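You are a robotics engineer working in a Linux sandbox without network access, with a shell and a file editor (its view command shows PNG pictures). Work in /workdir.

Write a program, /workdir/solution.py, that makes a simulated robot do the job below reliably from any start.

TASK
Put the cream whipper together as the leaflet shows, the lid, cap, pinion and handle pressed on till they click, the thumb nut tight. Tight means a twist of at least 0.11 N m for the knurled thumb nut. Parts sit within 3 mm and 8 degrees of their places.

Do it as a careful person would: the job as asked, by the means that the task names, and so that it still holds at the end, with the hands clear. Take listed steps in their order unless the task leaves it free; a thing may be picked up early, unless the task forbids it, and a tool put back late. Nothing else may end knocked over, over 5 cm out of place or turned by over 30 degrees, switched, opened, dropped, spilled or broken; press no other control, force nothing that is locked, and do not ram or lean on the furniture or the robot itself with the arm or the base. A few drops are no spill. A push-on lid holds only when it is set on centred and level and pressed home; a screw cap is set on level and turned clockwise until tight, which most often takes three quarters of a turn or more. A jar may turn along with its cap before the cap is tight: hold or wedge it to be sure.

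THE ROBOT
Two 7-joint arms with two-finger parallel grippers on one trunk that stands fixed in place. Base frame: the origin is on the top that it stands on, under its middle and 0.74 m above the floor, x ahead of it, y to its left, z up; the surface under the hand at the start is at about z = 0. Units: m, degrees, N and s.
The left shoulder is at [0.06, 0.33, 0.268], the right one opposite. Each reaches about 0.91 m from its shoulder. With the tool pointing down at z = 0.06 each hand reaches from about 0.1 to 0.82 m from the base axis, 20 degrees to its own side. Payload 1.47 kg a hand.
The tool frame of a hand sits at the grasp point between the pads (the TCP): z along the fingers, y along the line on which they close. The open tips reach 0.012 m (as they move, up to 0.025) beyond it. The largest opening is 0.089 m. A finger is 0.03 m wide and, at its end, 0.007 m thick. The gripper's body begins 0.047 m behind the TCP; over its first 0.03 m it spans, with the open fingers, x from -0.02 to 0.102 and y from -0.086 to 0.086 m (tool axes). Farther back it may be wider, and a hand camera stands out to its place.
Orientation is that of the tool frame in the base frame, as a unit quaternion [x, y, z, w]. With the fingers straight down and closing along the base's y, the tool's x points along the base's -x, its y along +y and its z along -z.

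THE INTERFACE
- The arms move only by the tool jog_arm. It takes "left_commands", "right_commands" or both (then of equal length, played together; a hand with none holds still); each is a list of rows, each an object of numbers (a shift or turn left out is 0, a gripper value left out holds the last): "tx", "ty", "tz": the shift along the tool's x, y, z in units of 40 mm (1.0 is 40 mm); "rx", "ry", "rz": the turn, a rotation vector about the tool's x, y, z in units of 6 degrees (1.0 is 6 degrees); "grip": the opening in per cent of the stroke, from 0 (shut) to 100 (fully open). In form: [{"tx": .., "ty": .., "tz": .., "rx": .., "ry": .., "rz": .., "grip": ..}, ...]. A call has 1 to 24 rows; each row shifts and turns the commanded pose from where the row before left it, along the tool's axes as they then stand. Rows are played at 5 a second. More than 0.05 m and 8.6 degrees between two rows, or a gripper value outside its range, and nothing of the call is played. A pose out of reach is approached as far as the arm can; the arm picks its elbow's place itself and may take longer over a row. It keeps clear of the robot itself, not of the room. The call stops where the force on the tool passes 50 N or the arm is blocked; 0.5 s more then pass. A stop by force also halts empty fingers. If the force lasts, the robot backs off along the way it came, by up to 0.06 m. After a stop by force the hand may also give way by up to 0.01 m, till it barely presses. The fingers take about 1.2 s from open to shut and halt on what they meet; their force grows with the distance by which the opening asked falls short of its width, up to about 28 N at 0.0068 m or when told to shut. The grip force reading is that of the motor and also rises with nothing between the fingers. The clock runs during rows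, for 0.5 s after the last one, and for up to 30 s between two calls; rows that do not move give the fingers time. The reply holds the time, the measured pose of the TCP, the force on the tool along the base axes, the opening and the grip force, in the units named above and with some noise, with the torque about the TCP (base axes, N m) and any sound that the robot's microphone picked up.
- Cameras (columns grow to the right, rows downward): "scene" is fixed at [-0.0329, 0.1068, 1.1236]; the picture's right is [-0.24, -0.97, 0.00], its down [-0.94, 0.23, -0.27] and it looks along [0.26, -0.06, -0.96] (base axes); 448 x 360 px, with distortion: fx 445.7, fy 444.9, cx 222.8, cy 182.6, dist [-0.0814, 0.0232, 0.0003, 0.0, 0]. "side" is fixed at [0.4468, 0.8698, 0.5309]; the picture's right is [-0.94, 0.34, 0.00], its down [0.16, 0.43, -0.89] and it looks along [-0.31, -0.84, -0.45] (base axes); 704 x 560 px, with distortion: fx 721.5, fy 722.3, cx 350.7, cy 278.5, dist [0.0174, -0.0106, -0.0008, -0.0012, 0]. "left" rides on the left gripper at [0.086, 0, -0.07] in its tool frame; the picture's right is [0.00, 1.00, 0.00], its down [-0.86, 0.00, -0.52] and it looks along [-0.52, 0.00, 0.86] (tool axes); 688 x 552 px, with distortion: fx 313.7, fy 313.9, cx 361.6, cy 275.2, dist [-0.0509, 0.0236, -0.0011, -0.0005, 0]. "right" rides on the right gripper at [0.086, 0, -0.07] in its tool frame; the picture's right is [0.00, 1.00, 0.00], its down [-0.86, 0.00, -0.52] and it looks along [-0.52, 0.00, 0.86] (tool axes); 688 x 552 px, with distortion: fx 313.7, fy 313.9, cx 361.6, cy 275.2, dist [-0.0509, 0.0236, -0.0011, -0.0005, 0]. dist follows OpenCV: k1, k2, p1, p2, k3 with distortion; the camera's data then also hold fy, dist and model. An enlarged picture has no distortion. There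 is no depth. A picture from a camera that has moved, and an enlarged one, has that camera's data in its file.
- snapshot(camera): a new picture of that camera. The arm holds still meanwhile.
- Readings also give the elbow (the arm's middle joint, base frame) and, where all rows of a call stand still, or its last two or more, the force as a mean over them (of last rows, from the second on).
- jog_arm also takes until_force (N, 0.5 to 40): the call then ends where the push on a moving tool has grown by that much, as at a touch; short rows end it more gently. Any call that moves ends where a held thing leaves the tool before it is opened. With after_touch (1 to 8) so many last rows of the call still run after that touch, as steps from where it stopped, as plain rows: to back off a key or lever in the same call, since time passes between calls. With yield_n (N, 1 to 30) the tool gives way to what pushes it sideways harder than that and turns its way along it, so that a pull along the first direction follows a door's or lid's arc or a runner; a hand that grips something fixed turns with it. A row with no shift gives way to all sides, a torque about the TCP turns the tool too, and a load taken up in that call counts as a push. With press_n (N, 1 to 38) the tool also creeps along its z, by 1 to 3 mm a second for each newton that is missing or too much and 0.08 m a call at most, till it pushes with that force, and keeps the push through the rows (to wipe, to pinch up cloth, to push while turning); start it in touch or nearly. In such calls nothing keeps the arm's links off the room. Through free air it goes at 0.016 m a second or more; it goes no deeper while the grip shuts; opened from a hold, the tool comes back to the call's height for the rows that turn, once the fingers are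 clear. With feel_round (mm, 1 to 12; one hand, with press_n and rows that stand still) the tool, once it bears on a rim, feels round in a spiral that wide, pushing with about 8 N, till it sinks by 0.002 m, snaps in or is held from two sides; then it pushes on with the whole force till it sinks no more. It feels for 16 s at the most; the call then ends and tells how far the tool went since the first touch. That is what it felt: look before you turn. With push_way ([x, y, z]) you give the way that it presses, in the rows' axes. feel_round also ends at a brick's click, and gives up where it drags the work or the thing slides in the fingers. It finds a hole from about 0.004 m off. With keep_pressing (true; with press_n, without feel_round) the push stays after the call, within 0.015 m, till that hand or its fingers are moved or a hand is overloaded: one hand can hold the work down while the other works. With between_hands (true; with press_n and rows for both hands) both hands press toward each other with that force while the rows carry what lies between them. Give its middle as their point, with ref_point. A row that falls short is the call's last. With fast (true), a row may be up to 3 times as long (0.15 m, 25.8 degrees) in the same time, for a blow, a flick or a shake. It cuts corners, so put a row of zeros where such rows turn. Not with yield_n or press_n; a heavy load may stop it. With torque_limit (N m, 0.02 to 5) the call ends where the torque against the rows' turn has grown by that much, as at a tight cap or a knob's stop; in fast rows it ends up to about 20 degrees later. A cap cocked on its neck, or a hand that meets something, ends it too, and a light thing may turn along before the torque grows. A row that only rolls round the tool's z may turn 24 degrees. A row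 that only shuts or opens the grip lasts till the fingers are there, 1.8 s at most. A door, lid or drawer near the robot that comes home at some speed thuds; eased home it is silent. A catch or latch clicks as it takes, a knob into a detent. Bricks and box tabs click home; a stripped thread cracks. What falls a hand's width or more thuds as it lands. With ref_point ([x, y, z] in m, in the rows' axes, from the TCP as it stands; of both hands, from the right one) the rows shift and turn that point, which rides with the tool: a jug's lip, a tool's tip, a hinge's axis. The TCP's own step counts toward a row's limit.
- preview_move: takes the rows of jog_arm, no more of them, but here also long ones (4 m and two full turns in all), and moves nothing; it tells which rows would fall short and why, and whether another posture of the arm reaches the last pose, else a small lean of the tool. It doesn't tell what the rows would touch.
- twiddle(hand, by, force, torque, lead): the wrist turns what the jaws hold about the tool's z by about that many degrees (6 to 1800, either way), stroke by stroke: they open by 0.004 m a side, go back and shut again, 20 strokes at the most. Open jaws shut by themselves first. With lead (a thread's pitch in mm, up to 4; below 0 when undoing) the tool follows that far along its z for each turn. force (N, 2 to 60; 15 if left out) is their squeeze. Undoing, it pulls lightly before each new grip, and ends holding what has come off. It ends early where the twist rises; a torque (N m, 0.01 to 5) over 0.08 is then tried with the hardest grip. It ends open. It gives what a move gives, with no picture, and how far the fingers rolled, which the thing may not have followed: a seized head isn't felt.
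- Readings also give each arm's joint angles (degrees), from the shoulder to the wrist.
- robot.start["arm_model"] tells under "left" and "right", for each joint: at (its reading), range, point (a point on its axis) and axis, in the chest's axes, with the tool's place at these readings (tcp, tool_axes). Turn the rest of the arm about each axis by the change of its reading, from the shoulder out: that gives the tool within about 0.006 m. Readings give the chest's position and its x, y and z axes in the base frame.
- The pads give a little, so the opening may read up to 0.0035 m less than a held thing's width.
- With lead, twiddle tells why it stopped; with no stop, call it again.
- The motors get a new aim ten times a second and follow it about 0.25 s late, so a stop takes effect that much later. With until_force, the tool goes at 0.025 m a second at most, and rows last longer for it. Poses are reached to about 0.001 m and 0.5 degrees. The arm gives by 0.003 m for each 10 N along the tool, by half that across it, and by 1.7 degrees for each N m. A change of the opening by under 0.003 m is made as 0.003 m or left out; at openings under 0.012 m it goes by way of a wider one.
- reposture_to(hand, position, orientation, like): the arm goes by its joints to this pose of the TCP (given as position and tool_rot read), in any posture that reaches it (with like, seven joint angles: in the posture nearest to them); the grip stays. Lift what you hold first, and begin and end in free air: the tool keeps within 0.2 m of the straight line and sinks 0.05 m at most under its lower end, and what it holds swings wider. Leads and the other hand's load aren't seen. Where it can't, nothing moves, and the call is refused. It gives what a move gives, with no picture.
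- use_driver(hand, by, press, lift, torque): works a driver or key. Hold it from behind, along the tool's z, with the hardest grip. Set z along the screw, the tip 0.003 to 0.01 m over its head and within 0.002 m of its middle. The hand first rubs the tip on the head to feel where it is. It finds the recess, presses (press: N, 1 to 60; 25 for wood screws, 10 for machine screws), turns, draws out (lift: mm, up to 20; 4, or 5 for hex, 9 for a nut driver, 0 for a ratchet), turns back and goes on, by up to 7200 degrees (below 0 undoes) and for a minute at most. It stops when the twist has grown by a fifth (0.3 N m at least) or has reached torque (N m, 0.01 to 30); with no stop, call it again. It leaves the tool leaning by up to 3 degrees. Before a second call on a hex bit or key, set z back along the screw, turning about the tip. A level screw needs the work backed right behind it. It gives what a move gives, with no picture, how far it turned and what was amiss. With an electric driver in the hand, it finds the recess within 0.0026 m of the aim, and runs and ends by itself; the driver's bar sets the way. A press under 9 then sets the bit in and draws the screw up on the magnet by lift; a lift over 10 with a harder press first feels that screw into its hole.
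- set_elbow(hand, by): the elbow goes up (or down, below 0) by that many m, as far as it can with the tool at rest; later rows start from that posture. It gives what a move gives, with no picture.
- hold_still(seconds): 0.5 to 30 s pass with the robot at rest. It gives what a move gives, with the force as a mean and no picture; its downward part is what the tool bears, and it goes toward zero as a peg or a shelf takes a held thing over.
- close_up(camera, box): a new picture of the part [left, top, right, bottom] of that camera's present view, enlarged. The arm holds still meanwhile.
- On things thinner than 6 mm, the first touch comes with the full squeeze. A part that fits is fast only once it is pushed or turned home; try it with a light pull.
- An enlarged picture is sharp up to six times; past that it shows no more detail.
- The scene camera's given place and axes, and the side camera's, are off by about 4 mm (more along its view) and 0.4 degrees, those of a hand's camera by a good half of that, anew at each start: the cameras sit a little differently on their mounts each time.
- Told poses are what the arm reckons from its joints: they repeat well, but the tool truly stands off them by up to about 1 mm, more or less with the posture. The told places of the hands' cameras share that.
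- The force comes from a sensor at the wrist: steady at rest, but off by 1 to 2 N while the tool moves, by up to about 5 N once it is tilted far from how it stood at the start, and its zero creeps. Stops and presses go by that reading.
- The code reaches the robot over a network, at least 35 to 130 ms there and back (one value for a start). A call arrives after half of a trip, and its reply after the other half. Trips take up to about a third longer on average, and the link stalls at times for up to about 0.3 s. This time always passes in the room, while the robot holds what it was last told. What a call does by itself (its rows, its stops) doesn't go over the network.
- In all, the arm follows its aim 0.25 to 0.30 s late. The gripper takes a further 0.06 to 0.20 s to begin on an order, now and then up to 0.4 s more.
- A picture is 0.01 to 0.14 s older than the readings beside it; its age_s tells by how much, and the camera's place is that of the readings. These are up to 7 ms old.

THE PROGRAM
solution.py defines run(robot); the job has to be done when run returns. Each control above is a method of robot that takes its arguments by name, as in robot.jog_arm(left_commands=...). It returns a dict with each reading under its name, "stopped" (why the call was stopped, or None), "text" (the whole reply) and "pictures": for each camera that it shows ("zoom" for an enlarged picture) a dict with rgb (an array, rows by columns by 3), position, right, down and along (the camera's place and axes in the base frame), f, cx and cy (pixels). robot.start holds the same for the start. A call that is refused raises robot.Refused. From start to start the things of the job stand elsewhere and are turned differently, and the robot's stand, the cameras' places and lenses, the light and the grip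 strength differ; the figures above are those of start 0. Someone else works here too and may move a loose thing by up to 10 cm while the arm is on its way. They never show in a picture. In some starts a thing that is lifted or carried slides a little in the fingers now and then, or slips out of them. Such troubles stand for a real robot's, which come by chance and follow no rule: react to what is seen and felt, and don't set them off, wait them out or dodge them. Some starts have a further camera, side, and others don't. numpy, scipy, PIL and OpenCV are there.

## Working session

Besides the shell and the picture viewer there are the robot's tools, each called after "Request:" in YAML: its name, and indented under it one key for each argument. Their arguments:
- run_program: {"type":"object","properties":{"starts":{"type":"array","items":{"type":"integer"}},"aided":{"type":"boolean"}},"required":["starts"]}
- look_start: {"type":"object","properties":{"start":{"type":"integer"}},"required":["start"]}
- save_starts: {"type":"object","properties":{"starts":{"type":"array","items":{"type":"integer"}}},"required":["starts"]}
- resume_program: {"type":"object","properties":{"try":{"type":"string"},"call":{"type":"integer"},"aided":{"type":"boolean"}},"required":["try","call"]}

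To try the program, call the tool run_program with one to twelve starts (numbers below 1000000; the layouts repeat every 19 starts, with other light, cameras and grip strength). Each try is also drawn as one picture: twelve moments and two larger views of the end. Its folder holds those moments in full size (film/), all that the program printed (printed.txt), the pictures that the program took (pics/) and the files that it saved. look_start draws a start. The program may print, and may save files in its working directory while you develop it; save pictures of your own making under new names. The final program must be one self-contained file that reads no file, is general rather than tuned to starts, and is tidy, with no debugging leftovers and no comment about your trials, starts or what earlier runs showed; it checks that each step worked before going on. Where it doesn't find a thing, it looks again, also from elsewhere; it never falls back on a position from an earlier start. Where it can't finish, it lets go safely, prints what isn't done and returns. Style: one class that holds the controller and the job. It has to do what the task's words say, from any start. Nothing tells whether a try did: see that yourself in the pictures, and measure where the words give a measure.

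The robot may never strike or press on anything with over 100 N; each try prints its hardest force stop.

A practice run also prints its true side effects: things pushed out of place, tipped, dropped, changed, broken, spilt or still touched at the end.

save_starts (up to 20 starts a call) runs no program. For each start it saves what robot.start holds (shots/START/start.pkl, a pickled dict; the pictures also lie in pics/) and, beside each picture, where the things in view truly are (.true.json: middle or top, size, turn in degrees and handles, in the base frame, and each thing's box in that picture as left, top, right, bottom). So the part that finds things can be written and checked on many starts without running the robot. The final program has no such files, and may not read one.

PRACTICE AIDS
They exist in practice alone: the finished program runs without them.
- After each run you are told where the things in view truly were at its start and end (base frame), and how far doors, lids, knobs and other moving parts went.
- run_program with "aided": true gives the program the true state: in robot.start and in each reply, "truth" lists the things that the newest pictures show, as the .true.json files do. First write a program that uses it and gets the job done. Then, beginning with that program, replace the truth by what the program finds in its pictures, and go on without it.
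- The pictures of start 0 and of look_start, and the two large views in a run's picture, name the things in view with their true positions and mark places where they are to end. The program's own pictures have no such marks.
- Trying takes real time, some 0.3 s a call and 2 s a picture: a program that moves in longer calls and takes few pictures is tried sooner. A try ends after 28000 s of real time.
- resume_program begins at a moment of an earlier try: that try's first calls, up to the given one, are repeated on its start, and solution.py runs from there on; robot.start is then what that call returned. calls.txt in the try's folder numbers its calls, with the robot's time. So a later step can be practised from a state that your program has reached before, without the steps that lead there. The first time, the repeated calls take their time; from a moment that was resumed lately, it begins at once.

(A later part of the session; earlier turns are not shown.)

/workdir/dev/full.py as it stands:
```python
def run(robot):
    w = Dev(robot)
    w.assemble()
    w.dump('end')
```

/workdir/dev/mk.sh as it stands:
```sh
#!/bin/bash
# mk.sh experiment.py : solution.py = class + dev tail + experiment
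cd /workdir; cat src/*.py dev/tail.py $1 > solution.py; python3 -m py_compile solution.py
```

```bash
cd /workdir && cat src/h_handle.py src/i_job.py
```

```text
    # ------------------------------------------------------------------ handling the parts

    def pick(self, name, way):
        """Takes a part off the table and lifts it a little."""
        hand, balls = way['hand'], self.obstacles([name])
        self.grasp = hand, way['hold']['own']
        o = self.approach(self.takes(hand, name, self.parts[name], way['hold']), balls)
        if not o:
            self.barred.append(self.grasp)
            raise self.Setback(f'the {hand} hand does not get to the {name}')
        if not self.measure(hand, name):
            raise self.Setback(f'the {name} is not where it was', name)
        T = self.parts[name] @ np.linalg.inv(o['own'])
        if abs(self.lean(T) - self.lean(o['tool'])) > 15 or self.hand_gap(T, o['opening'], balls) < 0:
            raise self.Setback(f'the {name} needs another grasp')
        self.move(hand, self.shifted(T, o['back'] * .7))
        if not self.move(hand, T, step=.004, until_force=6) and self.apart(self.tool(hand), T)[0] > .002:
            self.tell(hand, 'met')  # DEV
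            raise self.Setback(f'the fingers met something on their way to the {name}', name)
        off = np.linalg.inv(self.tool(hand)) @ T
        self.grip(hand, 0)
        self.tell(hand, f'gripped {name} off {off[:3, 3] * 1000} tilt {180 - self.lean(T):.0f}')  # DEV
        if not -.004 < self.opening(hand) - self.width(name) < .002:
            raise self.Setback(f'the fingers missed the {name}', name)
        del self.parts[name]
        self.held = hand, name, self.shifted(o['own'], off[:3, 3] * [1, 0, 1])
        self.move(hand, self.shifted(self.aims[hand], (0, 0, .006)), step=.004)
        self.move(hand, self.shifted(T, o['back'] * .6 + [0, 0, .01]), step=.01)
        self.check_load()

    def check_load(self):
        if not self.measure_load():
            raise self.Setback(f'the {self.held[1]} lies badly in the fingers', self.held[1])

    def rise(self, hand, by, step=.035):
        self.move(hand, self.shifted(self.aims[hand], (0, 0, by)), step)

    def withdraw(self, hand):
        """Takes a hand up and off whatever it touches."""
        self.rise(hand, .02, .006)
        self.aims[hand] = self.tool(hand)
        self.rise(hand, .04)

    def let_go(self):
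        hand, name, _ = self.held
        self.parts[name], self.held = self.where(name), None
        self.grip(hand, self.width(name) + .009)
        self.withdraw(hand)

    def lower(self, hand, T, force):
        """Comes down to a little under T, or till it bears; gives the height above T."""
        self.move(hand, self.shifted(T, (0, 0, -.002)), step=.0025, until_force=force)
        return self.tool(hand)[2, 3] - T[2, 3]

    def push(self, hand, force, rows=7, way=(0, 0, -1), **options):
        """Presses down with a force; gives how far the tool sank."""
        before = self.tool(hand)
        self.jog(hand, [{}] * rows, press_n=force, push_way=(way @ before[:3, :3]).tolist(), **options)
        self.aims[hand] = self.tool(hand)
        return before[2, 3] - self.tool(hand)[2, 3]

    def lay_down(self, poses):
        """Leaves the carried part resting at about one of the poses."""
        hand, name, own = self.held
        o = self.approach([o for P in poses for o in self.layings(hand, name, own, P)])
        if not o:
            raise self.Setback(f'the {hand} hand does not get to a place for the {name}', name)
        gap = .01 if self.measure_load() else .035
        T = self.shifted(o['goal'], (0, 0, o['short'])) @ np.linalg.inv(self.held[2])
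        self.move(hand, self.shifted(T, (0, 0, gap)), step=.01)
        self.lower(hand, T, 3)
        self.tell(hand, f'laid {name} short {o["short"]:.4f} lean {self.lean(o["goal"]):.0f} tilt {180 - self.lean(T):.0f}')  # DEV
        self.let_go()
        P = o['rest']
        self.parts[name] = P if self.lean(P) > 30 else self.pose(P[:3, 3], self.yaw(o['goal']))

    def nudge(self, name):
        """Pushes a loose part with the shut fingers toward a place where it can be taken."""
        T, balls = self.parts[name], self.obstacles([name])
        points = self.put(T, self.skins[name])
        middle = points.mean(0) * [1, 1, 0]
        outward = self.roomier(self.pose(middle))[:3, 3] - middle
        options = []
        for bearing in range(0, 360, 20):
            ahead, aside = self.pose(yaw=bearing)[:3, :2].T
            if any(self.load_gap(name, self.shifted(T, k * ahead), balls) < 0 for k in (.02, .04, .07)):
                continue
            gain = (40 * min(self.room((middle + .07 * ahead)[None], balls)[0], .12) + 15 * ahead @ outward
                    + 4 * self.can_take(name, self.shifted(T, .06 * ahead), balls))
            stances = [*itertools.product((90, -90), (0, -20, 25, 45), [.014]), (0, 0, .022), (180, 0, .022),
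                       (0, -20, .028), (180, 25, .03)]
            for (side, tilt, gap), shift in itertools.product(stances, (0, .008, -.008)):
                tip = (middle + (((points - middle) @ ahead).min() - gap) * ahead + shift * aside
                       + [0, 0, .004 + .0155 * np.sin(np.radians(abs(tilt)))])
                tool = self.tool_pose(tip, bearing + side, tilt) @ self.pose((0, 0, -self.tip(0)))
                if all(self.hand_gap(self.shifted(tool, k * ahead), 0, balls) > .001 for k in (.04, .07)):
                    options += [dict(hand=hand, tool=tool, opening=0, back=np.array([0, 0, .05]), ahead=ahead,
                                     cost=abs(tilt) / 40 + 50 * abs(shift) - gain) for hand in self.HANDS]
        o = self.approach(options)
        if o and self.move(o['hand'], o['tool'], step=.004, until_force=4):
            self.move(o['hand'], self.shifted(o['tool'], .07 * o['ahead']), step=.004, until_force=4)

    def fetch(self, name):
        """Gets a part into a hand so that it can go to its seat, laying it down on the way if need be."""
        for _ in range(4):
            way, P = self.plan(name, self.barred)
            if not way:
                self.cramped += 1
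                if self.cramped > 1:
                    self.nudge(name)
                raise self.Setback(f'there is no room to take the {name}', name)
            self.pick(name, way)
            if P is None:
                return
            self.lay_down([P])
        raise self.Setback(f'the {name} does not get into a useful grasp')

    # ------------------------------------------------------------------ putting a part in its place

    def line_up(self):
        """Brings the carried part just over its pin; gives the pose that it will have on its seat."""
        hand, name, _ = self.held
        for _ in range(3):
            o = self.approach(self.seatings(hand, name, self.held[2]))
            if not o:
                if abs(self.held[2][2, 3] - self.grasp[1][2, 3]) < .003:
                    self.barred.append(self.grasp)
                raise self.Setback(f'the {hand} hand does not get the {name} to its place', name)
            self.check_load()
            self.check_whipper(hand)

            def over(gap):
                goal = self.seat(name) @ self.pose(yaw=o['turn'])
                return self.shifted(goal, (0, 0, self.slide(name) + gap)) @ np.linalg.inv(self.held[2])

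            way, angle = self.apart(over(o['short'] - self.slide(name)), o['tool'])
            if way < .008 and angle < 7 and self.move(hand, over(.014), step=.005, until_force=6):
                self.check_load()
                if name != 'wheel':
                    self.measure_pin(hand, name)
                self.move(hand, over(.0035), step=.004)
                self.miss(name, self.seat(name), 'lined up')  # DEV
                return self.seat(name) @ self.pose(yaw=o['turn'])
        raise self.Setback(f'the {name} does not stay put in the fingers')

    def slide_on(self):
        """Sets the carried part on its pin or neck, as far as it goes under a light push."""
        hand, name, _ = self.held
        goal = self.line_up()
        T = self.shifted(goal, (0, 0, self.THREAD * (name == 'nut'))) @ np.linalg.inv(self.held[2])
        left, feel = self.lower(hand, T, 5), self.misses > 0
        self.miss(name, goal, 'touch')  # DEV
        if name == 'ring':
            return goal
        for _ in range(8):
            if left < .0025:
                break
            sunk = self.push(hand, 7, 10, yield_n=1.5)
            self.miss(name, goal, 'pushed')  # DEV
            if sunk < .0005 and left > .004 and feel:
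                sunk, feel = self.push(hand, 9, feel_round=2.5), False
                self.miss(name, goal, 'felt')  # DEV
            left = self.tool(hand)[2, 3] - T[2, 3]
            if sunk < .0005:
                break
        if left > .004:
            self.misses += 1
            raise self.Setback(f'the {name} does not go on', name if self.misses % 3 == 0 else None)
        return goal

    def press(self, name, top, yaws, opening):
        """Presses the fingertips on a place: lightly or, on a part that is to click, ever harder."""
        above = self.slide(name) + .004
        o = self.approach([dict(hand=hand, tool=self.tool_pose(top + [0, 0, self.tip(opening) + .003], yaw),
                                opening=opening, back=np.array([0, 0, above + .015]), cost=2 * (hand != self.active))
                           for hand in self.HANDS for yaw in yaws], self.obstacles([name]))
        if not o:
            return
        hand, T = o['hand'], self.shifted(o['tool'], (0, 0, -.003))
        self.move(hand, self.shifted(T, (0, 0, above)), step=.01)
        self.lower(hand, T, 3)
        for force in (8, 14, 20, 26, 32, 38) if name in self.CLICKS else (8, 12):
            if not self.fast and self.tool(hand)[2, 3] > T[2, 3] - .004:
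                self.push(hand, force, yield_n=2)
                self.tell(hand, f'pressed {force} left {(self.tool(hand)[2, 3] - T[2, 3]) * 1000:.1f} side {(self.tool(hand) - T)[:2, 3] * 1000}')  # DEV
        self.withdraw(hand)

    def press_home(self, name):
        """Presses a part onto its seat: the ring all round, the others at their middle."""
        seat = self.seat(name)
        if name == 'ring':
            for bearing in (0, 120, 240):
                self.press(name, self.put(self.pose(seat[:3, 3], bearing), [.057, 0, self.height(name)]),
                           (bearing - 90, bearing + 90), 0)
        else:
            level, opening = np.array(self.SHOULDERS[name]) / 1000 if name in self.SHOULDERS else (self.height(name), 0)
            self.press(name, self.put(seat, [0, 0, level]), range(0, 360, 20), opening)

    def screw_down(self, hand, lead):
        """Runs the nut, which lies between the fingers, down its stud till it is tight."""
        for _ in range(7):
            reply = self.call('twiddle', hand=hand, by=900, lead=lead, torque=self.TWIST, force=20)
            self.tell(hand, f'twiddled {(self.tool(hand)[:3, 3] - self.seat("nut")[:3, 3]) * 1000}')  # DEV
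            if reply['stopped']:
                break
        self.aims[hand], self.fast = self.tool(hand), 'twist' in (reply['stopped'] or '')
        self.withdraw(hand)

    def tighten(self):
        """Goes back to the nut on its stud and screws it down."""
        seat = self.seat('nut')
        hold = self.holds('nut', seat)[0]
        o = self.approach([o for hand in self.HANDS for o in self.takes(hand, 'nut', seat, hold)], self.obstacles(['nut']))
        if o and self.move(o['hand'], o['tool'], step=.004, until_force=6):
            self.screw_down(o['hand'], .1)

    def check_whipper(self, hand):
        if not self.measure_whipper(hand):
            raise self.Setback('the jar is not where it was', 'jar')

    def set_crank(self):
        """Turns the wheel, by closing the fingers on its pin or handle, till that points outward."""
        level, width = (.038, .021) if len(self.crank()) > 1 else (.012, .007)
        for _ in range(7):
            off = self.yaw(np.linalg.inv(self.seat('wheel')) @ self.parts['wheel'])
            print('  crank off', off)  # DEV
            if abs(off) < 4:
                return
            goal = self.parts['wheel'] @ self.pose(yaw=-np.clip(off, -30, 30))
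            place = self.put(goal, [.029, 0, level + self.tip(width)])
            o = self.approach([dict(hand=hand, tool=self.tool_pose(place, self.yaw(goal) + side + turn), cost=abs(turn) / 20,
                                    opening=width + .038, back=np.array([0, 0, .05]))
                               for hand in self.HANDS for side in (0, 180) for turn in (0, 20, -20)])
            if not o:
                break
            if self.move(o['hand'], o['tool'], step=.004, until_force=4):
                self.grip(o['hand'], width)
                self.grip(o['hand'], width + .014)
            self.withdraw(o['hand'])
            self.check_whipper(o['hand'])
        print('The crank does not point outward.')

    def height_on_pin(self, name):
        """Measures the whipper and the part that was put on it. Gives how high that stands over its
        seat, without bound if it isn't upright on its pin."""
        hand = self.active
        self.check_whipper(hand)
        goal = self.parts[name]
        pic = self.close_up(hand, [(name, goal)], .012)
        searches = [(.003, (0,), (0, 1)), (.009, (0,), (0, 2))] + [(0, range(0, 90, 5), (0, 1))] * (name == 'dasher')
        T, share = self.fit(pic, [(name, goal)], [1, 1, 2, 2, 2, 5 * (name in self.PERIODS)], searches)
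        self.note('seated', pic, [(name, T)], share)  # DEV
        print('  seated off', (T - goal)[:3, 3] * 1000, 'yaw', self.yaw(np.linalg.inv(self.seat(name)) @ T))  # DEV
        off = (T - goal)[:3, 3]
        if share < .52 or np.hypot(*off[:2]) > .0027 or self.lean(T) > (7 if self.fast else 4):
            return np.inf
        if name == 'dasher':
            self.parts[name] = self.pose(goal[:3, 3], self.yaw(T))
        return abs(off[2])

    # ------------------------------------------------------------------ the job

    def look_at(self, place, yaw, height=.34):
        """Points a hand's camera down at a place; gives that hand, or None if none gets there."""
        options = []
        for hand, off in itertools.product(self.held[:1] if self.held else self.HANDS, range(-45, 46, 15)):
            T = self.pose((*place[:2], 0), yaw + off) @ self.tool_pose((-.08, 0, height), 0, 28)
            options.append(dict(hand=hand, tool=T, opening=self.STROKE, back=np.zeros(3),
                                cost=abs(off) / 30 + (hand != self.active)))
        return (self.approach(options) or {}).get('hand')

    def survey(self):
        """Finds the leaflet, the parts and what else stands on the table."""
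        pics = [self.prepared(camera, pic) for camera, pic in self.robot.start['pictures'].items()]
        self.find_leaflet(pics)
        for i, (*place, yaw) in enumerate(self.VIEWS):
            if i > 3 and all(name in self.parts for name in ('jar', *self.STEPS)):
                break
            hand = self.look_at(place, yaw)
            if hand:
                pics.append(self.snapshot(hand))
                if self.leaflet is None:
                    self.find_leaflet(pics)
                self.scan(hand, pics[-1])
        if 'jar' not in self.parts:
            raise self.Setback('the jar is not found')
        self.built = ['jar']

    def find(self, name):
        """Looks for a loose part, round the place where it was last and then all over the table."""
        last = self.parts.pop(name, None)
        self.scores.pop(name, None)
        views = [] if last is None else [(*last[:2, 3], yaw, last[:3, 3]) for yaw in (0, 120, -120)]
        for *place, yaw, near in views[:1] + [(*v, None) for v in self.VIEWS[:4]] + views[1:] + [(*v, None) for v in self.VIEWS[4:]]:
            hand = self.look_at(place, yaw)
            if hand:
                self.scan(hand, self.snapshot(hand), near)
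            if name in self.parts:
                return
        raise self.Setback(f'the {name} is not found')

    def find_on_pin(self, name):
        """Looks whether a part that was lost over its seat has stayed there."""
        self.placed, last = None, self.parts.get(name)
        if last is None or self.STEPS[name][0] not in self.built:
            return False
        place = self.seat(name)[:3, 3]
        if np.hypot(*(last[:2, 3] - place[:2])) < .02 and self.look_at(place, 0, .28):
            self.parts[name], self.placed = self.pose(place, self.yaw(last)), name
            if np.isinf(self.height_on_pin(name)):
                self.placed = None
        return bool(self.placed)

    def find_whipper(self):
        """Looks for the jar, with all that is on it, round the place where it was."""
        for yaw in (0, 120, -120, 60, 180, -60):
            hand = self.look_at(self.parts['jar'][:3, 3], yaw, .38)
            if hand and self.measure_whipper(hand, .11) and self.measure_whipper(hand):
                return
        raise self.Setback('the jar is not found', 'jar')

    def put_aside(self):
        """Lays the carried part on a free spot of the table."""
        name = self.held[1]
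        self.lay_down([self.pose(place, yaw) @ self.resting(name, (0, 0, 0), lean)
                       for place in self.free_places(self.obstacles()) for lean in self.RESTS.get(name, (0,))
                       for yaw in (range(0, 360, 45) if 30 < lean < 150 else (0,))])

    def set_down_blind(self):
        """Lowers the carried part over a free spot, as it is held, till it touches, and lets go."""
        hand = self.held[0]
        way = self.free_places(self.obstacles())[0] - self.aims[hand][:3, 3]
        self.rise(hand, max(self.travel_height() + way[2], 0))
        self.move(hand, self.shifted(self.aims[hand], way * [1, 1, 0]))
        self.move(hand, self.shifted(self.aims[hand], (0, 0, -self.aims[hand][2, 3])), step=.005, until_force=4)
        self.let_go()

    def recover(self, setback):
        """Gets the hand clear after a setback, and finds what was lost."""
        hand, lost = self.active, getattr(setback, 'lost', None)
        if hand and self.tool(hand)[2, 3] < self.travel_height():
            if not self.held and self.state[hand + '_finger_force'] > 3:
                self.grip(hand, min(self.opening(hand) + .012, self.STROKE))
            self.withdraw(hand)
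        if lost == 'jar':
            self.find_whipper()
        elif self.held and lost:
            self.put_aside()
        elif lost and not self.find_on_pin(lost):
            self.find(lost)

    def persist(self, step, *arguments):
        """Does a step, again and again if need be, setting things right after each setback."""
        setback = None
        for _ in range(self.TRIES):
            try:
                if setback:
                    self.recover(setback)
                return step(*arguments)
            except (self.Setback, self.robot.Refused) as caught:
                setback = caught
                print(f'Setback: {setback}.')
        raise setback

    def set_on(self, name):
        """Takes a part from wherever it is to its pin or neck, and leaves it there."""
        if not self.held:
            self.find_leaflet([self.snapshot('scene')])
            if name not in self.parts:
                self.find(name)
            self.fetch(name)
        hand, self.fast = self.active, False
        goal = self.slide_on()
        if name == 'nut':
            self.held = None
            self.parts[name], self.placed = goal, name
            self.screw_down(hand, self.PITCH)
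        else:
            self.let_go()
            self.parts[name], self.placed = goal, name

    def mount(self, name):
        """Does one step of the leaflet and checks it."""
        if self.placed != name:
            self.set_on(name)
        to_fasten = name in (*self.CLICKS, 'nut')
        for again in range(3):
            if to_fasten and not self.fast or again and not to_fasten:
                self.tighten() if name == 'nut' else self.press_home(name)
            elif again:
                self.look_at(self.parts[name][:3, 3], 120 * again, .26)
            seated = self.height_on_pin(name) < (.005 if self.fast else .0025)
            if seated and (self.fast or not to_fasten):
                if name in ('wheel', 'handle'):
                    self.set_crank()
                self.built.append(name)
                self.placed, self.fast, self.barred, self.misses, self.cramped = None, False, [], 0, 0
                return
        raise self.Setback(f'the {name} is not fast') if seated else self.Setback(f'the {name} is not in its place', name)

    def assemble(self):
        """The whole job; prints what is left undone."""
        try:
            self.persist(self.survey)
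            for hand in (self.active, self.other(self.active)):
                self.persist(self.calibrate, hand)
            for name in self.STEPS:
                self.dump(name)  # DEV
                self.persist(self.mount, name)
        except (self.Setback, self.robot.Refused):
            print('Giving up.')
        with contextlib.suppress(self.Setback, self.robot.Refused):
            if self.held:
                self.put_aside()
        with contextlib.suppress(self.Setback, self.robot.Refused):
            if self.held:
                self.set_down_blind()
        with contextlib.suppress(self.Setback, self.robot.Refused):
            self.park(self.active or 'left')
        undone = [name for name in self.STEPS if name not in self.built]
        print(f'Not done: {", ".join(undone)}.' if undone else 'The whipper is put together.')
```

```bash
cd /workdir && cat dev/tail.py dev/sm.sh; ls runs | tail
```

```text
import json, time
np.set_printoptions(precision=2, suppress=True, linewidth=200)
class Dev(Whipper):
    count = 0
    def keep(self, pic, tag='', **extra):
        self.count += 1
        name = 'k%03d_%s' % (self.count, tag)
        cv2.imwrite(name + '.png', pic['rgb'][..., ::-1])
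        d = {k: v for k, v in {**pic, **extra}.items() if k != 'rgb' and isinstance(k, str)}
        json.dump(d, open(name + '.json', 'w'), default=lambda v: v.tolist())
        return name
    def from_truth(self):
        for t in self.robot.start['truth']:
            n = t['name'].split()[-1]
            if n in self.TURNED:
                self.parts[n] = self.pose([*t['centre'][:2], 0], t['yaw'])
                if t['tilt'] > 20:
                    self.parts[n] = self.pose(t['centre'], t['yaw'], t['tilt']) @ self.pose([0, 0, -self.height(n) / 2])
            elif n == 'leaflet':
                u, v = np.meshgrid(np.linspace(-.21, .21, 22), np.linspace(0, 1, 17))
                P = self.put(self.pose([*t['centre'][:2], 0], t['yaw']), np.c_[u.ravel(), (v.ravel() - .5) * .193, v.ravel() * .265])
                self.scenery['leaflet'] = np.c_[P, np.full(len(P), .014)]
    def note(self, tag, pic, things, share, colour=None):
        n, T = things[0]
        name = self.keep(pic, tag + '_' + n, things=things, share=share, others=self.in_view([n for n, _ in things]))
        line = f'{name} s{100 * share:.0f} at {T[:3, 3] * 1000} lean {self.lean(T):.1f} yaw {self.yaw(T):.1f}'
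        if tag == 'load':
            a, b = self.held[2], np.linalg.inv(pic['tool']) @ T
            line += f' own {b[:3, 3] * 1000} change {(b[:3, 3] - a[:3, 3]) * 1000} rot {np.degrees(Rotation.from_matrix(b[:3, :3] @ a[:3, :3].T).as_rotvec())}'
        for t in self.state.get('truth', []):
            if t['name'].split()[-1] == n and tag != 'identify':
                line += f' ERR {(self.middle(n, T) - t["centre"]) * 1000} tilt {t["tilt"]}'
        print(line)
    def tell(self, hand, tag=''):
        s = self.state
        print(' ', tag, hand[0], 't', s['t'], 'F', s[hand + '_wrist_force'], 'M', s[hand + '_ft_torque'], 'w', s[hand + '_grip_width'])
    def miss(self, name, goal, tag):
        hand = self.held[0]
        self.tell(hand, f'{tag} {name} miss {(self.where(name)[:3, 3] - goal[:3, 3]) * 1000} aim-off {(self.tool(hand) - self.aims[hand])[:3, 3] * 1000} tilt {180 - self.lean(self.tool(hand)):.0f}')
    calls = 0
    def call(self, control, **arguments):
        self.calls += 1
        try:
            reply = super().call(control, **arguments)
        except self.robot.Refused as e:
            print('REFUSED', self.calls, control, np.round(self.state[arguments.get('hand', 'left') + '_joint angles']), {k: np.round(v, 3) if k in ('position', 'like', 'orientation') else v for k, v in arguments.items() if 'commands' not in k}, e)
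            raise
        except self.Setback:
            print('   SLIP', self.calls, control, self.state['t'], 'at', self.tool(self.active)[:3, 3] * 1000, self.state.get('heard'))
            raise
        if control == 'reposture_to':
            q = np.array(reply[arguments['hand'] + '_joint angles'])
            if np.abs(q - arguments['like']).max() > 25 or q[5] < 0: print('   POSTURE', self.calls, arguments['hand'], q.round(), np.round(arguments['like']))
        seen = self.__dict__.setdefault('seen', {})
        for t in reply.get('truth') or []:
            n, c = t['name'].split()[-1], np.array(t['centre'])
            if n in seen and n != 'paddle' and np.linalg.norm(seen[n] - c) > .004 and n not in (self.placed, *(self.held or ())[1:2], *self.built[1:]):
                print('   TRUTH', n, seen[n] * 1000, '->', c * 1000, 'tilt', t['tilt'], 'call', self.calls)
            seen[n] = c
        extra = [l for l in reply['text'].split('\n') if l and not l.startswith(('head pan', 'left_', 'right_', 'chest', 't:', 'left joints', 'right joints'))]
        extra = [l.split('; the commanded pose now')[0].replace('the force on the tool changed by as much as was asked', 'touch') for l in extra]
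        if control == 'preview_move': extra = [l[:200] for l in extra if 'short' in l]
        if control not in ('snapshot', 'close_up') and (reply.get('stopped') or extra): print('   >', self.calls, control, self.state['t'], extra)
        return reply
    def dump(self, tag):
        import pickle
        pickle.dump({k: v for k, v in self.__dict__.items() if k not in ('robot', 'state', 'cells', 'skins')}, open(f'state_{tag}.pkl', 'wb'))
        print('== dump', tag, 'call', self.calls, 't', self.state['t'], 'cpu', round(time.process_time()))
def resumed(robot, path):
    import pickle
    w = Dev.__new__(Dev); w.__dict__.update(pickle.load(open('/workdir/runs/' + path + '.pkl', 'rb')))
    w.robot, w.state = robot, dict(robot.start)
    w.skins = {name: w.skin(name) for name in w.TURNED}
    w.cells = np.stack(np.meshgrid(np.arange(-.1, .75, w.CELL), np.arange(-.64, .68, w.CELL), [0]), -1)[:, :, 0]
    return w
import sys
sys.stdout = open('log.txt', 'w', buffering=1)
#!/bin/bash
# sm.sh prefix : one summary per try
for d in /workdir/runs/$1*; do echo -n "${d##*/}: "; grep -E "^(Setback|== dump|Not done|The whip|REFUSED|Traceback)" $d/log.txt | sed -E 's/^== dump end call ([0-9]+) t ([0-9]+).*cpu/END \1 \2s cpu/; s/^== dump (...).*/\1/; s/^REFUSED.*/REF/; s/Setback: the /!/; s/ in the fingers//' | uniq -c | sed -E 's/^ *1 //; s/^ *([0-9]+) /\1x/' | tr "\n" " " | cut -c1-${2:-420}; done
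030_start60
030_start61
030_start62
030_start66
030_start67
030_start69
030_start71
030_start72
030_start74
030_start75
```

```bash
cd /workdir && . dev/env; dev/mk.sh dev/full.py && cp -r src dev/src_031 && wc -l solution.py
```

```text
1861 solution.py
```

Request:
run_program:
  starts: [77,78,79,82,83,84,87,89,92,111]
  aided: true

```text
start 77: the program ran to its end; ended at 1052 s after 594 calls; force stops 0; side effects: none; picture: runs/031_start77/film.png
truly, at the start (base frame, m): whipper jar middle [0.296, 0.096, 0.055], turned 125.0 degrees; wooden dasher middle [0.221, 0.271, 0.062], turned -87.0 degrees; rubber sealing ring middle [0.271, 0.428, 0.004], turned 175.0 degrees; black spacer middle [0.154, 0.082, 0.005], turned 160.0 degrees; crank wheel middle [0.123, -0.014, 0.012], turned -84.0 degrees; whipper lid middle [0.308, -0.087, 0.028], turned -165.0 degrees; strainer cap middle [0.458, -0.112, 0.009], turned -171.0 degrees; brass pinion middle [0.348, 0.24, 0.01], turned -156.0 degrees; knurled thumb nut middle [0.454, 0.009, 0.008], turned 91.0 degrees; crank handle middle [0.083, 0.101, 0.009], turned 124.0 degrees; whipper leaflet middle [0.608, 0.083, 0.133], turned -93.0 degrees
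truly, at the end (base frame, m): whipper jar middle [0.293, 0.099, 0.055], turned 121.0 degrees; wooden dasher middle [0.293, 0.099, 0.071], turned -88.0 degrees; rubber sealing ring middle [0.293, 0.099, 0.098], turned 110.0 degrees; black spacer middle [0.312, 0.141, 0.121], turned -104.0 degrees; crank wheel middle [0.312, 0.14, 0.137], turned 66.0 degrees; whipper lid middle [0.293, 0.099, 0.13], turned 66.0 degrees; strainer cap middle [0.321, 0.073, 0.125], turned -175.0 degrees; brass pinion middle [0.293, 0.099, 0.131], turned 42.0 degrees; knurled thumb nut middle [0.312, 0.141, 0.151], turned -25.0 degrees; crank handle middle [0.323, 0.165, 0.158], turned 20.0 degrees

start 78: the program ran to its end; ended at 1007 s after 575 calls; force stops 0; side effects: none; picture: runs/031_start78/film.png
truly, at the start (base frame, m): whipper jar middle [0.033, 0.16, 0.055], turned 58.0 degrees; wooden dasher middle [0.223, 0.346, 0.062], turned 103.0 degrees; rubber sealing ring middle [0.27, 0.519, 0.004], turned 100.0 degrees; black spacer middle [0.339, 0.03, 0.005], turned -170.0 degrees; crank wheel middle [0.195, -0.239, 0.012], turned 166.0 degrees; whipper lid middle [0.292, 0.125, 0.028], turned -6.0 degrees; strainer cap middle [0.118, -0.074, 0.009], turned 126.0 degrees; brass pinion middle [0.086, 0.427, 0.01], turned 97.0 degrees; knurled thumb nut middle [0.168, 0.151, 0.008], turned 111.0 degrees; crank handle middle [0.204, 0.229, 0.009], turned -177.0 degrees; whipper leaflet middle [0.512, 0.164, 0.133], turned -91.0 degrees
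truly, at the end (base frame, m): whipper jar middle [0.035, 0.162, 0.055], turned 59.0 degrees; wooden dasher middle [0.035, 0.162, 0.071], turned 12.0 degrees; rubber sealing ring middle [0.035, 0.162, 0.098], turned -34.0 degrees; black spacer middle [-0.01, 0.169, 0.121], turned 32.0 degrees; crank wheel middle [-0.01, 0.169, 0.137], turned 171.0 degrees; whipper lid middle [0.035, 0.162, 0.13], turned 171.0 degrees; strainer cap middle [0.052, 0.196, 0.125], turned 78.0 degrees; brass pinion middle [0.035, 0.162, 0.131], turned -174.0 degrees; knurled thumb nut middle [-0.011, 0.169, 0.151], turned -106.0 degrees; crank handle middle [-0.037, 0.174, 0.158], turned -127.0 degrees

start 79: the program ran to its end; ended at 941 s after 522 calls; force stops 0; side effects: none; picture: runs/031_start79/film.png
truly, at the start (base frame, m): whipper jar middle [0.205, 0.067, 0.055], turned -144.0 degrees; wooden dasher middle [0.38, 0.193, 0.062], turned -57.0 degrees; rubber sealing ring middle [0.464, 0.404, 0.004], turned -83.0 degrees; black spacer middle [0.275, -0.053, 0.005], turned -165.0 degrees; crank wheel middle [0.483, -0.37, 0.012], turned 14.0 degrees; whipper lid middle [0.321, -0.21, 0.028], turned -6.0 degrees; strainer cap middle [0.338, -0.399, 0.009], turned 8.0 degrees; brass pinion middle [0.4, 0.017, 0.01], turned 72.0 degrees; knurled thumb nut middle [0.47, -0.056, 0.008], turned -47.0 degrees; crank handle middle [0.198, 0.238, 0.009], turned 117.0 degrees; whipper leaflet middle [0.663, -0.037, 0.133], turned -84.0 degrees; cream pancheon middle [0.682, -0.46, 0.04], turned -90.0 degrees
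truly, at the end (base frame, m): whipper jar middle [0.209, 0.075, 0.055], turned -149.0 degrees; wooden dasher middle [0.209, 0.075, 0.071], turned -95.0 degrees; rubber sealing ring middle [0.209, 0.076, 0.098], turned -147.0 degrees; black spacer middle [0.251, 0.095, 0.121], turned 171.0 degrees; crank wheel middle [0.25, 0.094, 0.137], turned 21.0 degrees; whipper lid middle [0.209, 0.075, 0.13], turned 25.0 degrees; strainer cap middle [0.213, 0.037, 0.125], turned 143.0 degrees; brass pinion middle [0.209, 0.075, 0.131], turned 99.0 degrees; knurled thumb nut middle [0.251, 0.095, 0.151], turned -121.0 degrees; crank handle middle [0.276, 0.104, 0.158], turned -38.0 degrees

start 82: the program ran to its end; ended at 994 s after 566 calls; force stops 0; side effects: none; picture: runs/031_start82/film.png
truly, at the start (base frame, m): whipper jar middle [0.363, -0.069, 0.055], turned -165.0 degrees; wooden dasher middle [0.35, 0.146, 0.062], turned -98.0 degrees; rubber sealing ring middle [0.209, 0.47, 0.004], turned -44.0 degrees; black spacer middle [0.259, 0.196, 0.005], turned 165.0 degrees; crank wheel middle [0.223, -0.409, 0.012], turned 125.0 degrees; whipper lid middle [0.181, -0.011, 0.028], turned 162.0 degrees; strainer cap middle [0.222, -0.279, 0.009], turned -55.0 degrees; brass pinion middle [0.481, 0.351, 0.01], turned -159.0 degrees; knurled thumb nut middle [0.241, -0.164, 0.008], turned 168.0 degrees; crank handle middle [0.159, 0.114, 0.009], turned -168.0 degrees; whipper leaflet middle [0.58, -0.042, 0.133], turned -84.0 degrees
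truly, at the end (base frame, m): whipper jar middle [0.361, -0.072, 0.055], turned -167.0 degrees; wooden dasher middle [0.362, -0.073, 0.071], turned -112.0 degrees; rubber sealing ring middle [0.361, -0.072, 0.098], turned -46.0 degrees; black spacer middle [0.333, -0.036, 0.121], turned 122.0 degrees; crank wheel middle [0.333, -0.036, 0.137], turned 130.0 degrees; whipper lid middle [0.361, -0.072, 0.13], turned 128.0 degrees; strainer cap middle [0.397, -0.06, 0.125], turned -136.0 degrees; brass pinion middle [0.362, -0.073, 0.131], turned -157.0 degrees; knurled thumb nut middle [0.333, -0.036, 0.151], turned -26.0 degrees; crank handle middle [0.316, -0.016, 0.158], turned 54.0 degrees

start 83: the program ran to its end; ended at 945 s after 530 calls; force stops 0; side effects: none; picture: runs/031_start83/film.png
truly, at the start (base frame, m): whipper jar middle [0.238, 0.138, 0.055], turned 66.0 degrees; wooden dasher middle [0.415, 0.139, 0.062], turned 79.0 degrees; rubber sealing ring middle [0.439, 0.369, 0.004], turned -76.0 degrees; black spacer middle [0.458, 0.008, 0.005], turned -3.0 degrees; crank wheel middle [0.3, -0.333, 0.012], turned -108.0 degrees; whipper lid middle [0.287, -0.096, 0.028], turned 93.0 degrees; strainer cap middle [0.398, -0.116, 0.009], turned 158.0 degrees; brass pinion middle [0.257, 0.298, 0.01], turned -14.0 degrees; knurled thumb nut middle [0.228, -0.218, 0.008], turned -37.0 degrees; crank handle middle [0.379, 0.516, 0.009], turned 16.0 degrees; whipper leaflet middle [0.673, 0.252, 0.133], turned -100.0 degrees
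truly, at the end (base frame, m): whipper jar middle [0.245, 0.143, 0.055], turned 62.0 degrees; wooden dasher middle [0.245, 0.142, 0.071], turned -15.0 degrees; rubber sealing ring middle [0.246, 0.142, 0.098], turned -142.0 degrees; black spacer middle [0.277, 0.175, 0.121], turned 4.0 degrees; crank wheel middle [0.277, 0.175, 0.137], turned 47.0 degrees; whipper lid middle [0.245, 0.143, 0.13], turned 46.0 degrees; strainer cap middle [0.263, 0.109, 0.125], turned -6.0 degrees; brass pinion middle [0.245, 0.142, 0.131], turned -5.0 degrees; knurled thumb nut middle [0.277, 0.176, 0.151], turned -45.0 degrees; crank handle middle [0.295, 0.195, 0.158], turned -142.0 degrees

start 84: the program ran to its end; ended at 972 s after 523 calls; force stops 0; side effects: none; picture: runs/031_start84/film.png
truly, at the start (base frame, m): whipper jar middle [0.284, -0.005, 0.055], turned -44.0 degrees; wooden dasher middle [0.398, 0.198, 0.062], turned -161.0 degrees; rubber sealing ring middle [0.45, 0.383, 0.004], turned -99.0 degrees; black spacer middle [0.493, -0.295, 0.005], turned -62.0 degrees; crank wheel middle [0.367, -0.367, 0.012], turned 160.0 degrees; whipper lid middle [0.333, -0.195, 0.028], turned -14.0 degrees; strainer cap middle [0.485, -0.028, 0.009], turned 151.0 degrees; brass pinion middle [0.225, 0.259, 0.01], turned 97.0 degrees; knurled thumb nut middle [0.208, -0.186, 0.008], turned 2.0 degrees; crank handle middle [0.247, 0.155, 0.009], turned 133.0 degrees; whipper leaflet middle [0.66, 0.184, 0.133], turned -93.0 degrees; cream pancheon middle [0.682, -0.41, 0.04], turned -90.0 degrees
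truly, at the end (base frame, m): whipper jar middle [0.281, -0.001, 0.055], turned -55.0 degrees; wooden dasher middle [0.28, -0.001, 0.071], turned -12.0 degrees; rubber sealing ring middle [0.279, -0.001, 0.098], turned -109.0 degrees; black spacer middle [0.324, 0.014, 0.121], turned -36.0 degrees; crank wheel middle [0.324, 0.013, 0.137], turned 19.0 degrees; whipper lid middle [0.281, -0.001, 0.13], turned 19.0 degrees; strainer cap middle [0.281, -0.039, 0.125], turned 18.0 degrees; brass pinion middle [0.28, -0.001, 0.131], turned -161.0 degrees; knurled thumb nut middle [0.324, 0.014, 0.151], turned 37.0 degrees; crank handle middle [0.349, 0.022, 0.158], turned -118.0 degrees

start 87: the program ran to its end; ended at 943 s after 562 calls; force stops 0; side effects: none; picture: runs/031_start87/film.png
truly, at the start (base frame, m): whipper jar middle [0.127, 0.057, 0.055], turned 170.0 degrees; wooden dasher middle [0.302, 0.174, 0.062], turned -94.0 degrees; rubber sealing ring middle [0.228, 0.322, 0.004], turned 72.0 degrees; black spacer middle [0.369, 0.085, 0.005], turned -170.0 degrees; crank wheel middle [0.408, -0.355, 0.012], turned 144.0 degrees; whipper lid middle [0.38, -0.192, 0.028], turned -13.0 degrees; strainer cap middle [0.281, -0.282, 0.009], turned 177.0 degrees; brass pinion middle [0.095, -0.121, 0.01], turned 33.0 degrees; knurled thumb nut middle [0.235, -0.178, 0.008], turned -82.0 degrees; crank handle middle [0.402, -0.032, 0.009], turned -105.0 degrees; whipper leaflet middle [0.625, -0.114, 0.133], turned -90.0 degrees
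truly, at the end (base frame, m): whipper jar middle [0.126, 0.073, 0.055], turned 155.0 degrees; wooden dasher middle [0.126, 0.073, 0.071], turned -126.0 degrees; rubber sealing ring middle [0.127, 0.074, 0.098], turned 157.0 degrees; black spacer middle [0.163, 0.1, 0.121], turned -119.0 degrees; crank wheel middle [0.163, 0.1, 0.137], turned 38.0 degrees; whipper lid middle [0.126, 0.073, 0.13], turned 35.0 degrees; strainer cap middle [0.137, 0.037, 0.125], turned -98.0 degrees; brass pinion middle [0.126, 0.073, 0.131], turned -55.0 degrees; knurled thumb nut middle [0.164, 0.1, 0.151], turned -112.0 degrees; crank handle middle [0.185, 0.116, 0.158], turned -27.0 degrees

start 89: the program ran to its end; ended at 905 s after 487 calls; force stops 0; side effects: none; picture: runs/031_start89/film.png
truly, at the start (base frame, m): whipper jar middle [0.184, -0.095, 0.055], turned 29.0 degrees; wooden dasher middle [0.424, 0.165, 0.062], turned 171.0 degrees; rubber sealing ring middle [0.344, 0.402, 0.004], turned 111.0 degrees; black spacer middle [0.421, 0.018, 0.005], turned 18.0 degrees; crank wheel middle [0.256, -0.454, 0.012], turned -152.0 degrees; whipper lid middle [0.394, -0.263, 0.028], turned 10.0 degrees; strainer cap middle [0.39, -0.156, 0.009], turned 37.0 degrees; brass pinion middle [0.312, 0.094, 0.01], turned 141.0 degrees; knurled thumb nut middle [0.39, -0.365, 0.008], turned -112.0 degrees; crank handle middle [0.236, 0.115, 0.009], turned 33.0 degrees; whipper leaflet middle [0.668, -0.079, 0.133], turned -73.0 degrees
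truly, at the end (base frame, m): whipper jar middle [0.182, -0.094, 0.055], turned 30.0 degrees; wooden dasher middle [0.182, -0.094, 0.071], turned 11.0 degrees; rubber sealing ring middle [0.182, -0.094, 0.098], turned 72.0 degrees; black spacer middle [0.222, -0.116, 0.121], turned -1.0 degrees; crank wheel middle [0.222, -0.116, 0.137], turned -26.0 degrees; whipper lid middle [0.182, -0.094, 0.13], turned -29.0 degrees; strainer cap middle [0.154, -0.12, 0.125], turned -122.0 degrees; brass pinion middle [0.182, -0.094, 0.131], turned 77.0 degrees; knurled thumb nut middle [0.222, -0.116, 0.151], turned -106.0 degrees; crank handle middle [0.246, -0.128, 0.158], turned 97.0 degrees

start 92: the program ran to its end; ended at 1026 s after 561 calls; force stops 0; side effects: none; picture: runs/031_start92/film.png
truly, at the start (base frame, m): whipper jar middle [0.135, 0.048, 0.055], turned -18.0 degrees; wooden dasher middle [0.45, 0.206, 0.062], turned -40.0 degrees; rubber sealing ring middle [0.377, 0.48, 0.004], turned -129.0 degrees; black spacer middle [0.397, -0.046, 0.005], turned 88.0 degrees; crank wheel middle [0.118, -0.161, 0.012], turned 44.0 degrees; whipper lid middle [0.393, -0.201, 0.028], turned -155.0 degrees; strainer cap middle [0.299, -0.063, 0.009], turned -174.0 degrees; brass pinion middle [0.184, 0.157, 0.01], turned -87.0 degrees; knurled thumb nut middle [0.358, -0.343, 0.008], turned 11.0 degrees; crank handle middle [0.273, 0.045, 0.009], turned -17.0 degrees; cream pancheon middle [0.682, -0.41, 0.04], turned -90.0 degrees; whipper leaflet middle [0.687, 0.098, 0.133], turned -82.0 degrees
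truly, at the end (base frame, m): whipper jar middle [0.129, 0.051, 0.055], turned -22.0 degrees; wooden dasher middle [0.129, 0.051, 0.071], turned -44.0 degrees; rubber sealing ring middle [0.128, 0.051, 0.098], turned 72.0 degrees; black spacer middle [0.148, 0.093, 0.121], turned -78.0 degrees; crank wheel middle [0.148, 0.093, 0.137], turned 66.0 degrees; whipper lid middle [0.129, 0.051, 0.13], turned 65.0 degrees; strainer cap middle [0.157, 0.025, 0.125], turned -20.0 degrees; brass pinion middle [0.129, 0.051, 0.131], turned -159.0 degrees; knurled thumb nut middle [0.148, 0.093, 0.151], turned 118.0 degrees; crank handle middle [0.159, 0.117, 0.158], turned -9.0 degrees

start 111: the program ran to its end; ended at 1032 s after 559 calls; force stops 0; side effects: none; picture: runs/031_start111/film.png
truly, at the start (base frame, m): whipper jar middle [0.135, 0.048, 0.055], turned -18.0 degrees; wooden dasher middle [0.45, 0.206, 0.062], turned -40.0 degrees; rubber sealing ring middle [0.377, 0.48, 0.004], turned -129.0 degrees; black spacer middle [0.397, -0.046, 0.005], turned 88.0 degrees; crank wheel middle [0.118, -0.161, 0.012], turned 44.0 degrees; whipper lid middle [0.393, -0.201, 0.028], turned -155.0 degrees; strainer cap middle [0.299, -0.063, 0.009], turned -174.0 degrees; brass pinion middle [0.184, 0.157, 0.01], turned -87.0 degrees; knurled thumb nut middle [0.358, -0.343, 0.008], turned 11.0 degrees; crank handle middle [0.273, 0.045, 0.009], turned -17.0 degrees; cream pancheon middle [0.682, -0.41, 0.04], turned -90.0 degrees; whipper leaflet middle [0.687, 0.098, 0.133], turned -82.0 degrees
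truly, at the end (base frame, m): whipper jar middle [0.133, 0.05, 0.055], turned -25.0 degrees; wooden dasher middle [0.133, 0.05, 0.071], turned -24.0 degrees; rubber sealing ring middle [0.133, 0.05, 0.098], turned -177.0 degrees; black spacer middle [0.153, 0.091, 0.121], turned 99.0 degrees; crank wheel middle [0.153, 0.091, 0.137], turned 63.0 degrees; whipper lid middle [0.133, 0.05, 0.13], turned 63.0 degrees; strainer cap middle [0.159, 0.023, 0.125], turned 39.0 degrees; brass pinion middle [0.133, 0.05, 0.131], turned 40.0 degrees; knurled thumb nut middle [0.153, 0.091, 0.151], turned 117.0 degrees; crank handle middle [0.166, 0.115, 0.158], turned 30.0 degrees
```

```bash
cd /workdir && dev/sm.sh 031 520; echo; grep -h "^leaflet" runs/031_start78/log.txt | head -12; grep -c . runs/031_start78/log.txt; grep -h "SLIP\|TRUTH" runs/031*/log.txt | cut -c1-150 | head -50
```

```text
031_start111: das rin lid cap pin 2xSetback: there is no room to take the pinion. !right hand does not get the pinion to its place. spa whe nut han The whipper is put together. END 559 1032s cpu 150 
031_start77: das rin lid cap pin spa whe nut han !fingers met something on their way to the handle. !handle has slipped out of the fingers. The whipper is put together. END 594 1051s cpu 166 
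031_start78: das rin !ring has slipped out of the fingers. lid cap pin spa whe nut han REF !handle has slipped out of the fingers. The whipper is put together. END 575 1007s cpu 151 
031_start79: das rin lid cap pin !pinion has slipped out of the fingers. spa whe nut !nut does not go on. han The whipper is put together. END 522 941s cpu 136 
031_start82: das rin lid cap pin REF !right hand does not get the pinion to its place. spa !spacer does not go on. whe nut han The whipper is put together. END 566 993s cpu 155 
031_start83: das !dasher is not where it was. rin !ring has slipped out of the fingers. lid cap pin spa whe !wheel has slipped out of the fingers. nut han The whipper is put together. END 530 944s cpu 127 
031_start84: das rin !ring has slipped out of the fingers. lid cap pin spa whe nut han The whipper is put together. END 523 972s cpu 131 
031_start87: das rin lid cap pin !pinion is not where it was. spa whe nut han 3x!handle has slipped out of the fingers. The whipper is put together. END 562 942s cpu 149 
031_start89: das rin lid cap !cap is not where it was. pin spa whe nut han The whipper is put together. END 487 904s cpu 126 
031_start92: das rin !ring has slipped out of the fingers. lid cap pin spa whe nut !nut does not go on. han The whipper is put together. END 561 1026s cpu 162 

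leaflet 0 17.2 (array([510., 164.]), 0)
leaflet 2.0 8.0 (array([486., 172.]), -6)
leaflet 7.6 10.6 (array([486., 172.]), -6)
leaflet 7.7 10.7 (array([486., 172.]), -6)
leaflet 7.7 10.7 (array([486., 172.]), -6)
leaflet 7.7 10.7 (array([486., 172.]), -6)
leaflet 7.7 10.7 (array([486., 172.]), -6)
leaflet 7.7 10.7 (array([486., 172.]), -6)
leaflet 7.6 10.6 (array([486., 172.]), -6)
leaflet 7.7 10.7 (array([486., 172.]), -6)
leaflet 7.6 10.6 (array([486., 172.]), -6)
leaflet 7.7 10.7 (array([486., 172.]), -6)
353
   TRUTH ring [134.  48. 110.] -> [135.  48.  98.] tilt 0 call 151
   TRUTH pinion [184. 157.  10.] -> [230. 134.  10.] tilt 90 call 255
   TRUTH pinion [381. 181.  16.] -> [385. 179.  14.] tilt 0 call 308
   TRUTH ring [297.  98. 111.] -> [296.  97.  98.] tilt 0 call 152
   TRUTH pinion [ 319. -120.   10.] -> [ 319. -124.   10.] tilt 90 call 273
   TRUTH pinion [ 322. -120.   16.] -> [ 325. -118.   14.] tilt 0 call 298
   SLIP 524 jog_arm 949.7 at [ 213.4 -129.6   92.5] snap
   TRUTH handle [ 199. -118.   42.] -> [ 178. -115.    9.] tilt 86 call 525
   SLIP 149 jog_arm 204.1 at [304.1 559.6  69.2] None
   TRUTH ring [271. 521.  10.] -> [281. 523.   4.] tilt 0 call 150
   TRUTH ring [ 33. 160. 109.] -> [ 33. 159.  98.] tilt 0 call 185
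   TRUTH pinion [222. -61.  16.] -> [223. -65.  14.] tilt 0 call 297
   SLIP 476 jog_arm 853.4 at [233.8  36.1  93.4] snap
   TRUTH handle [223. 231.  42.] -> [218.  86.   9.] tilt 86 call 477
   TRUTH ring [208.  66. 111.] -> [205.  67.  98.] tilt 0 call 157
   SLIP 258 jog_arm 364.0 at [408.   38.4  69.4] snap
   TRUTH pinion [401.  17.  16.] -> [409.  21.  10.] tilt 90 call 259
   TRUTH jar [207.  68.  55.] -> [211.  70.  55.] tilt 0 call 434
   TRUTH jar [211.  70.  55.] -> [209.  75.  55.] tilt 0 call 435
   TRUTH ring [361. -69. 111.] -> [363. -69.  98.] tilt 0 call 164
   TRUTH pinion [380. 320.  17.] -> [380. 317.  14.] tilt 0 call 293
   TRUTH dasher [415. 139.  62.] -> [385.  95.  62.] tilt 0 call 111
   TRUTH dasher [384.  93.  62.] -> [371.  75.  62.] tilt 0 call 113
   SLIP 161 jog_arm 219.4 at [487.3 378.9  66.4] None
   TRUTH ring [437. 370.  10.] -> [438. 371.   4.] tilt 0 call 162
   TRUTH ring [237. 139. 109.] -> [238. 138.  98.] tilt 0 call 194
   SLIP 386 jog_arm 533.4 at [ 293.1 -223.5   73.8] snap
   TRUTH wheel [ 299. -334.   52.] -> [ 295. -257.   12.] tilt 0 call 387
   TRUTH jar [238. 140.  55.] -> [241. 144.  55.] tilt 0 call 451
   SLIP 136 jog_arm 199.8 at [352.  151.8  73.6] None
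   TRUTH ring [448. 382.  44.] -> [350. 224.   4.] tilt 0 call 137
   TRUTH ring [284.  -7. 109.] -> [284.  -6.  98.] tilt 0 call 172
   TRUTH jar [284.  -7.  55.] -> [281.  -1.  55.] tilt 0 call 446
   TRUTH ring [126.  57. 109.] -> [127.  58.  98.] tilt 0 call 156
   TRUTH pinion [281. 239.  16.] -> [284. 237.  14.] tilt 0 call 270
   TRUTH pinion [284. 237.  14.] -> [290. 196.  14.] tilt 0 call 277
   TRUTH pinion [290. 196.  14.] -> [293. 177.  14.] tilt 0 call 278
   TRUTH pinion [293. 177.  14.] -> [294. 172.  14.] tilt 0 call 279
   TRUTH jar [128.  60.  55.] -> [131.  65.  55.] tilt 0 call 416
   TRUTH jar [131.  65.  55.] -> [126.  73.  55.] tilt 0 call 417
   SLIP 437 jog_arm 773.9 at [349.3 -16.7  61.4] snap
   TRUTH handle [341.  -1.  67.] -> [365. -47.   9.] tilt 86 call 438
   SLIP 466 jog_arm 813.1 at [358.1  -9.2  93.7] snap
   TRUTH handle [374. -64.  41.] -> [359.   2.   9.] tilt 86 call 467
   SLIP 511 jog_arm 870.3 at [316.1  23.2  94.4] snap
   TRUTH handle [342.   5.  66.] -> [328.  20.  26.] tilt 0 call 512
   TRUTH ring [185. -96. 110.] -> [183. -94.  98.] tilt 0 call 152
   TRUTH cap [ 390. -156.    9.] -> [ 411. -187.    9.] tilt 0 call 204
   TRUTH cap [ 411. -187.    9.] -> [ 422. -204.    9.] tilt 0 call 205
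   TRUTH cap [ 422. -204.    9.] -> [ 434. -222.    9.] tilt 0 call 206
```

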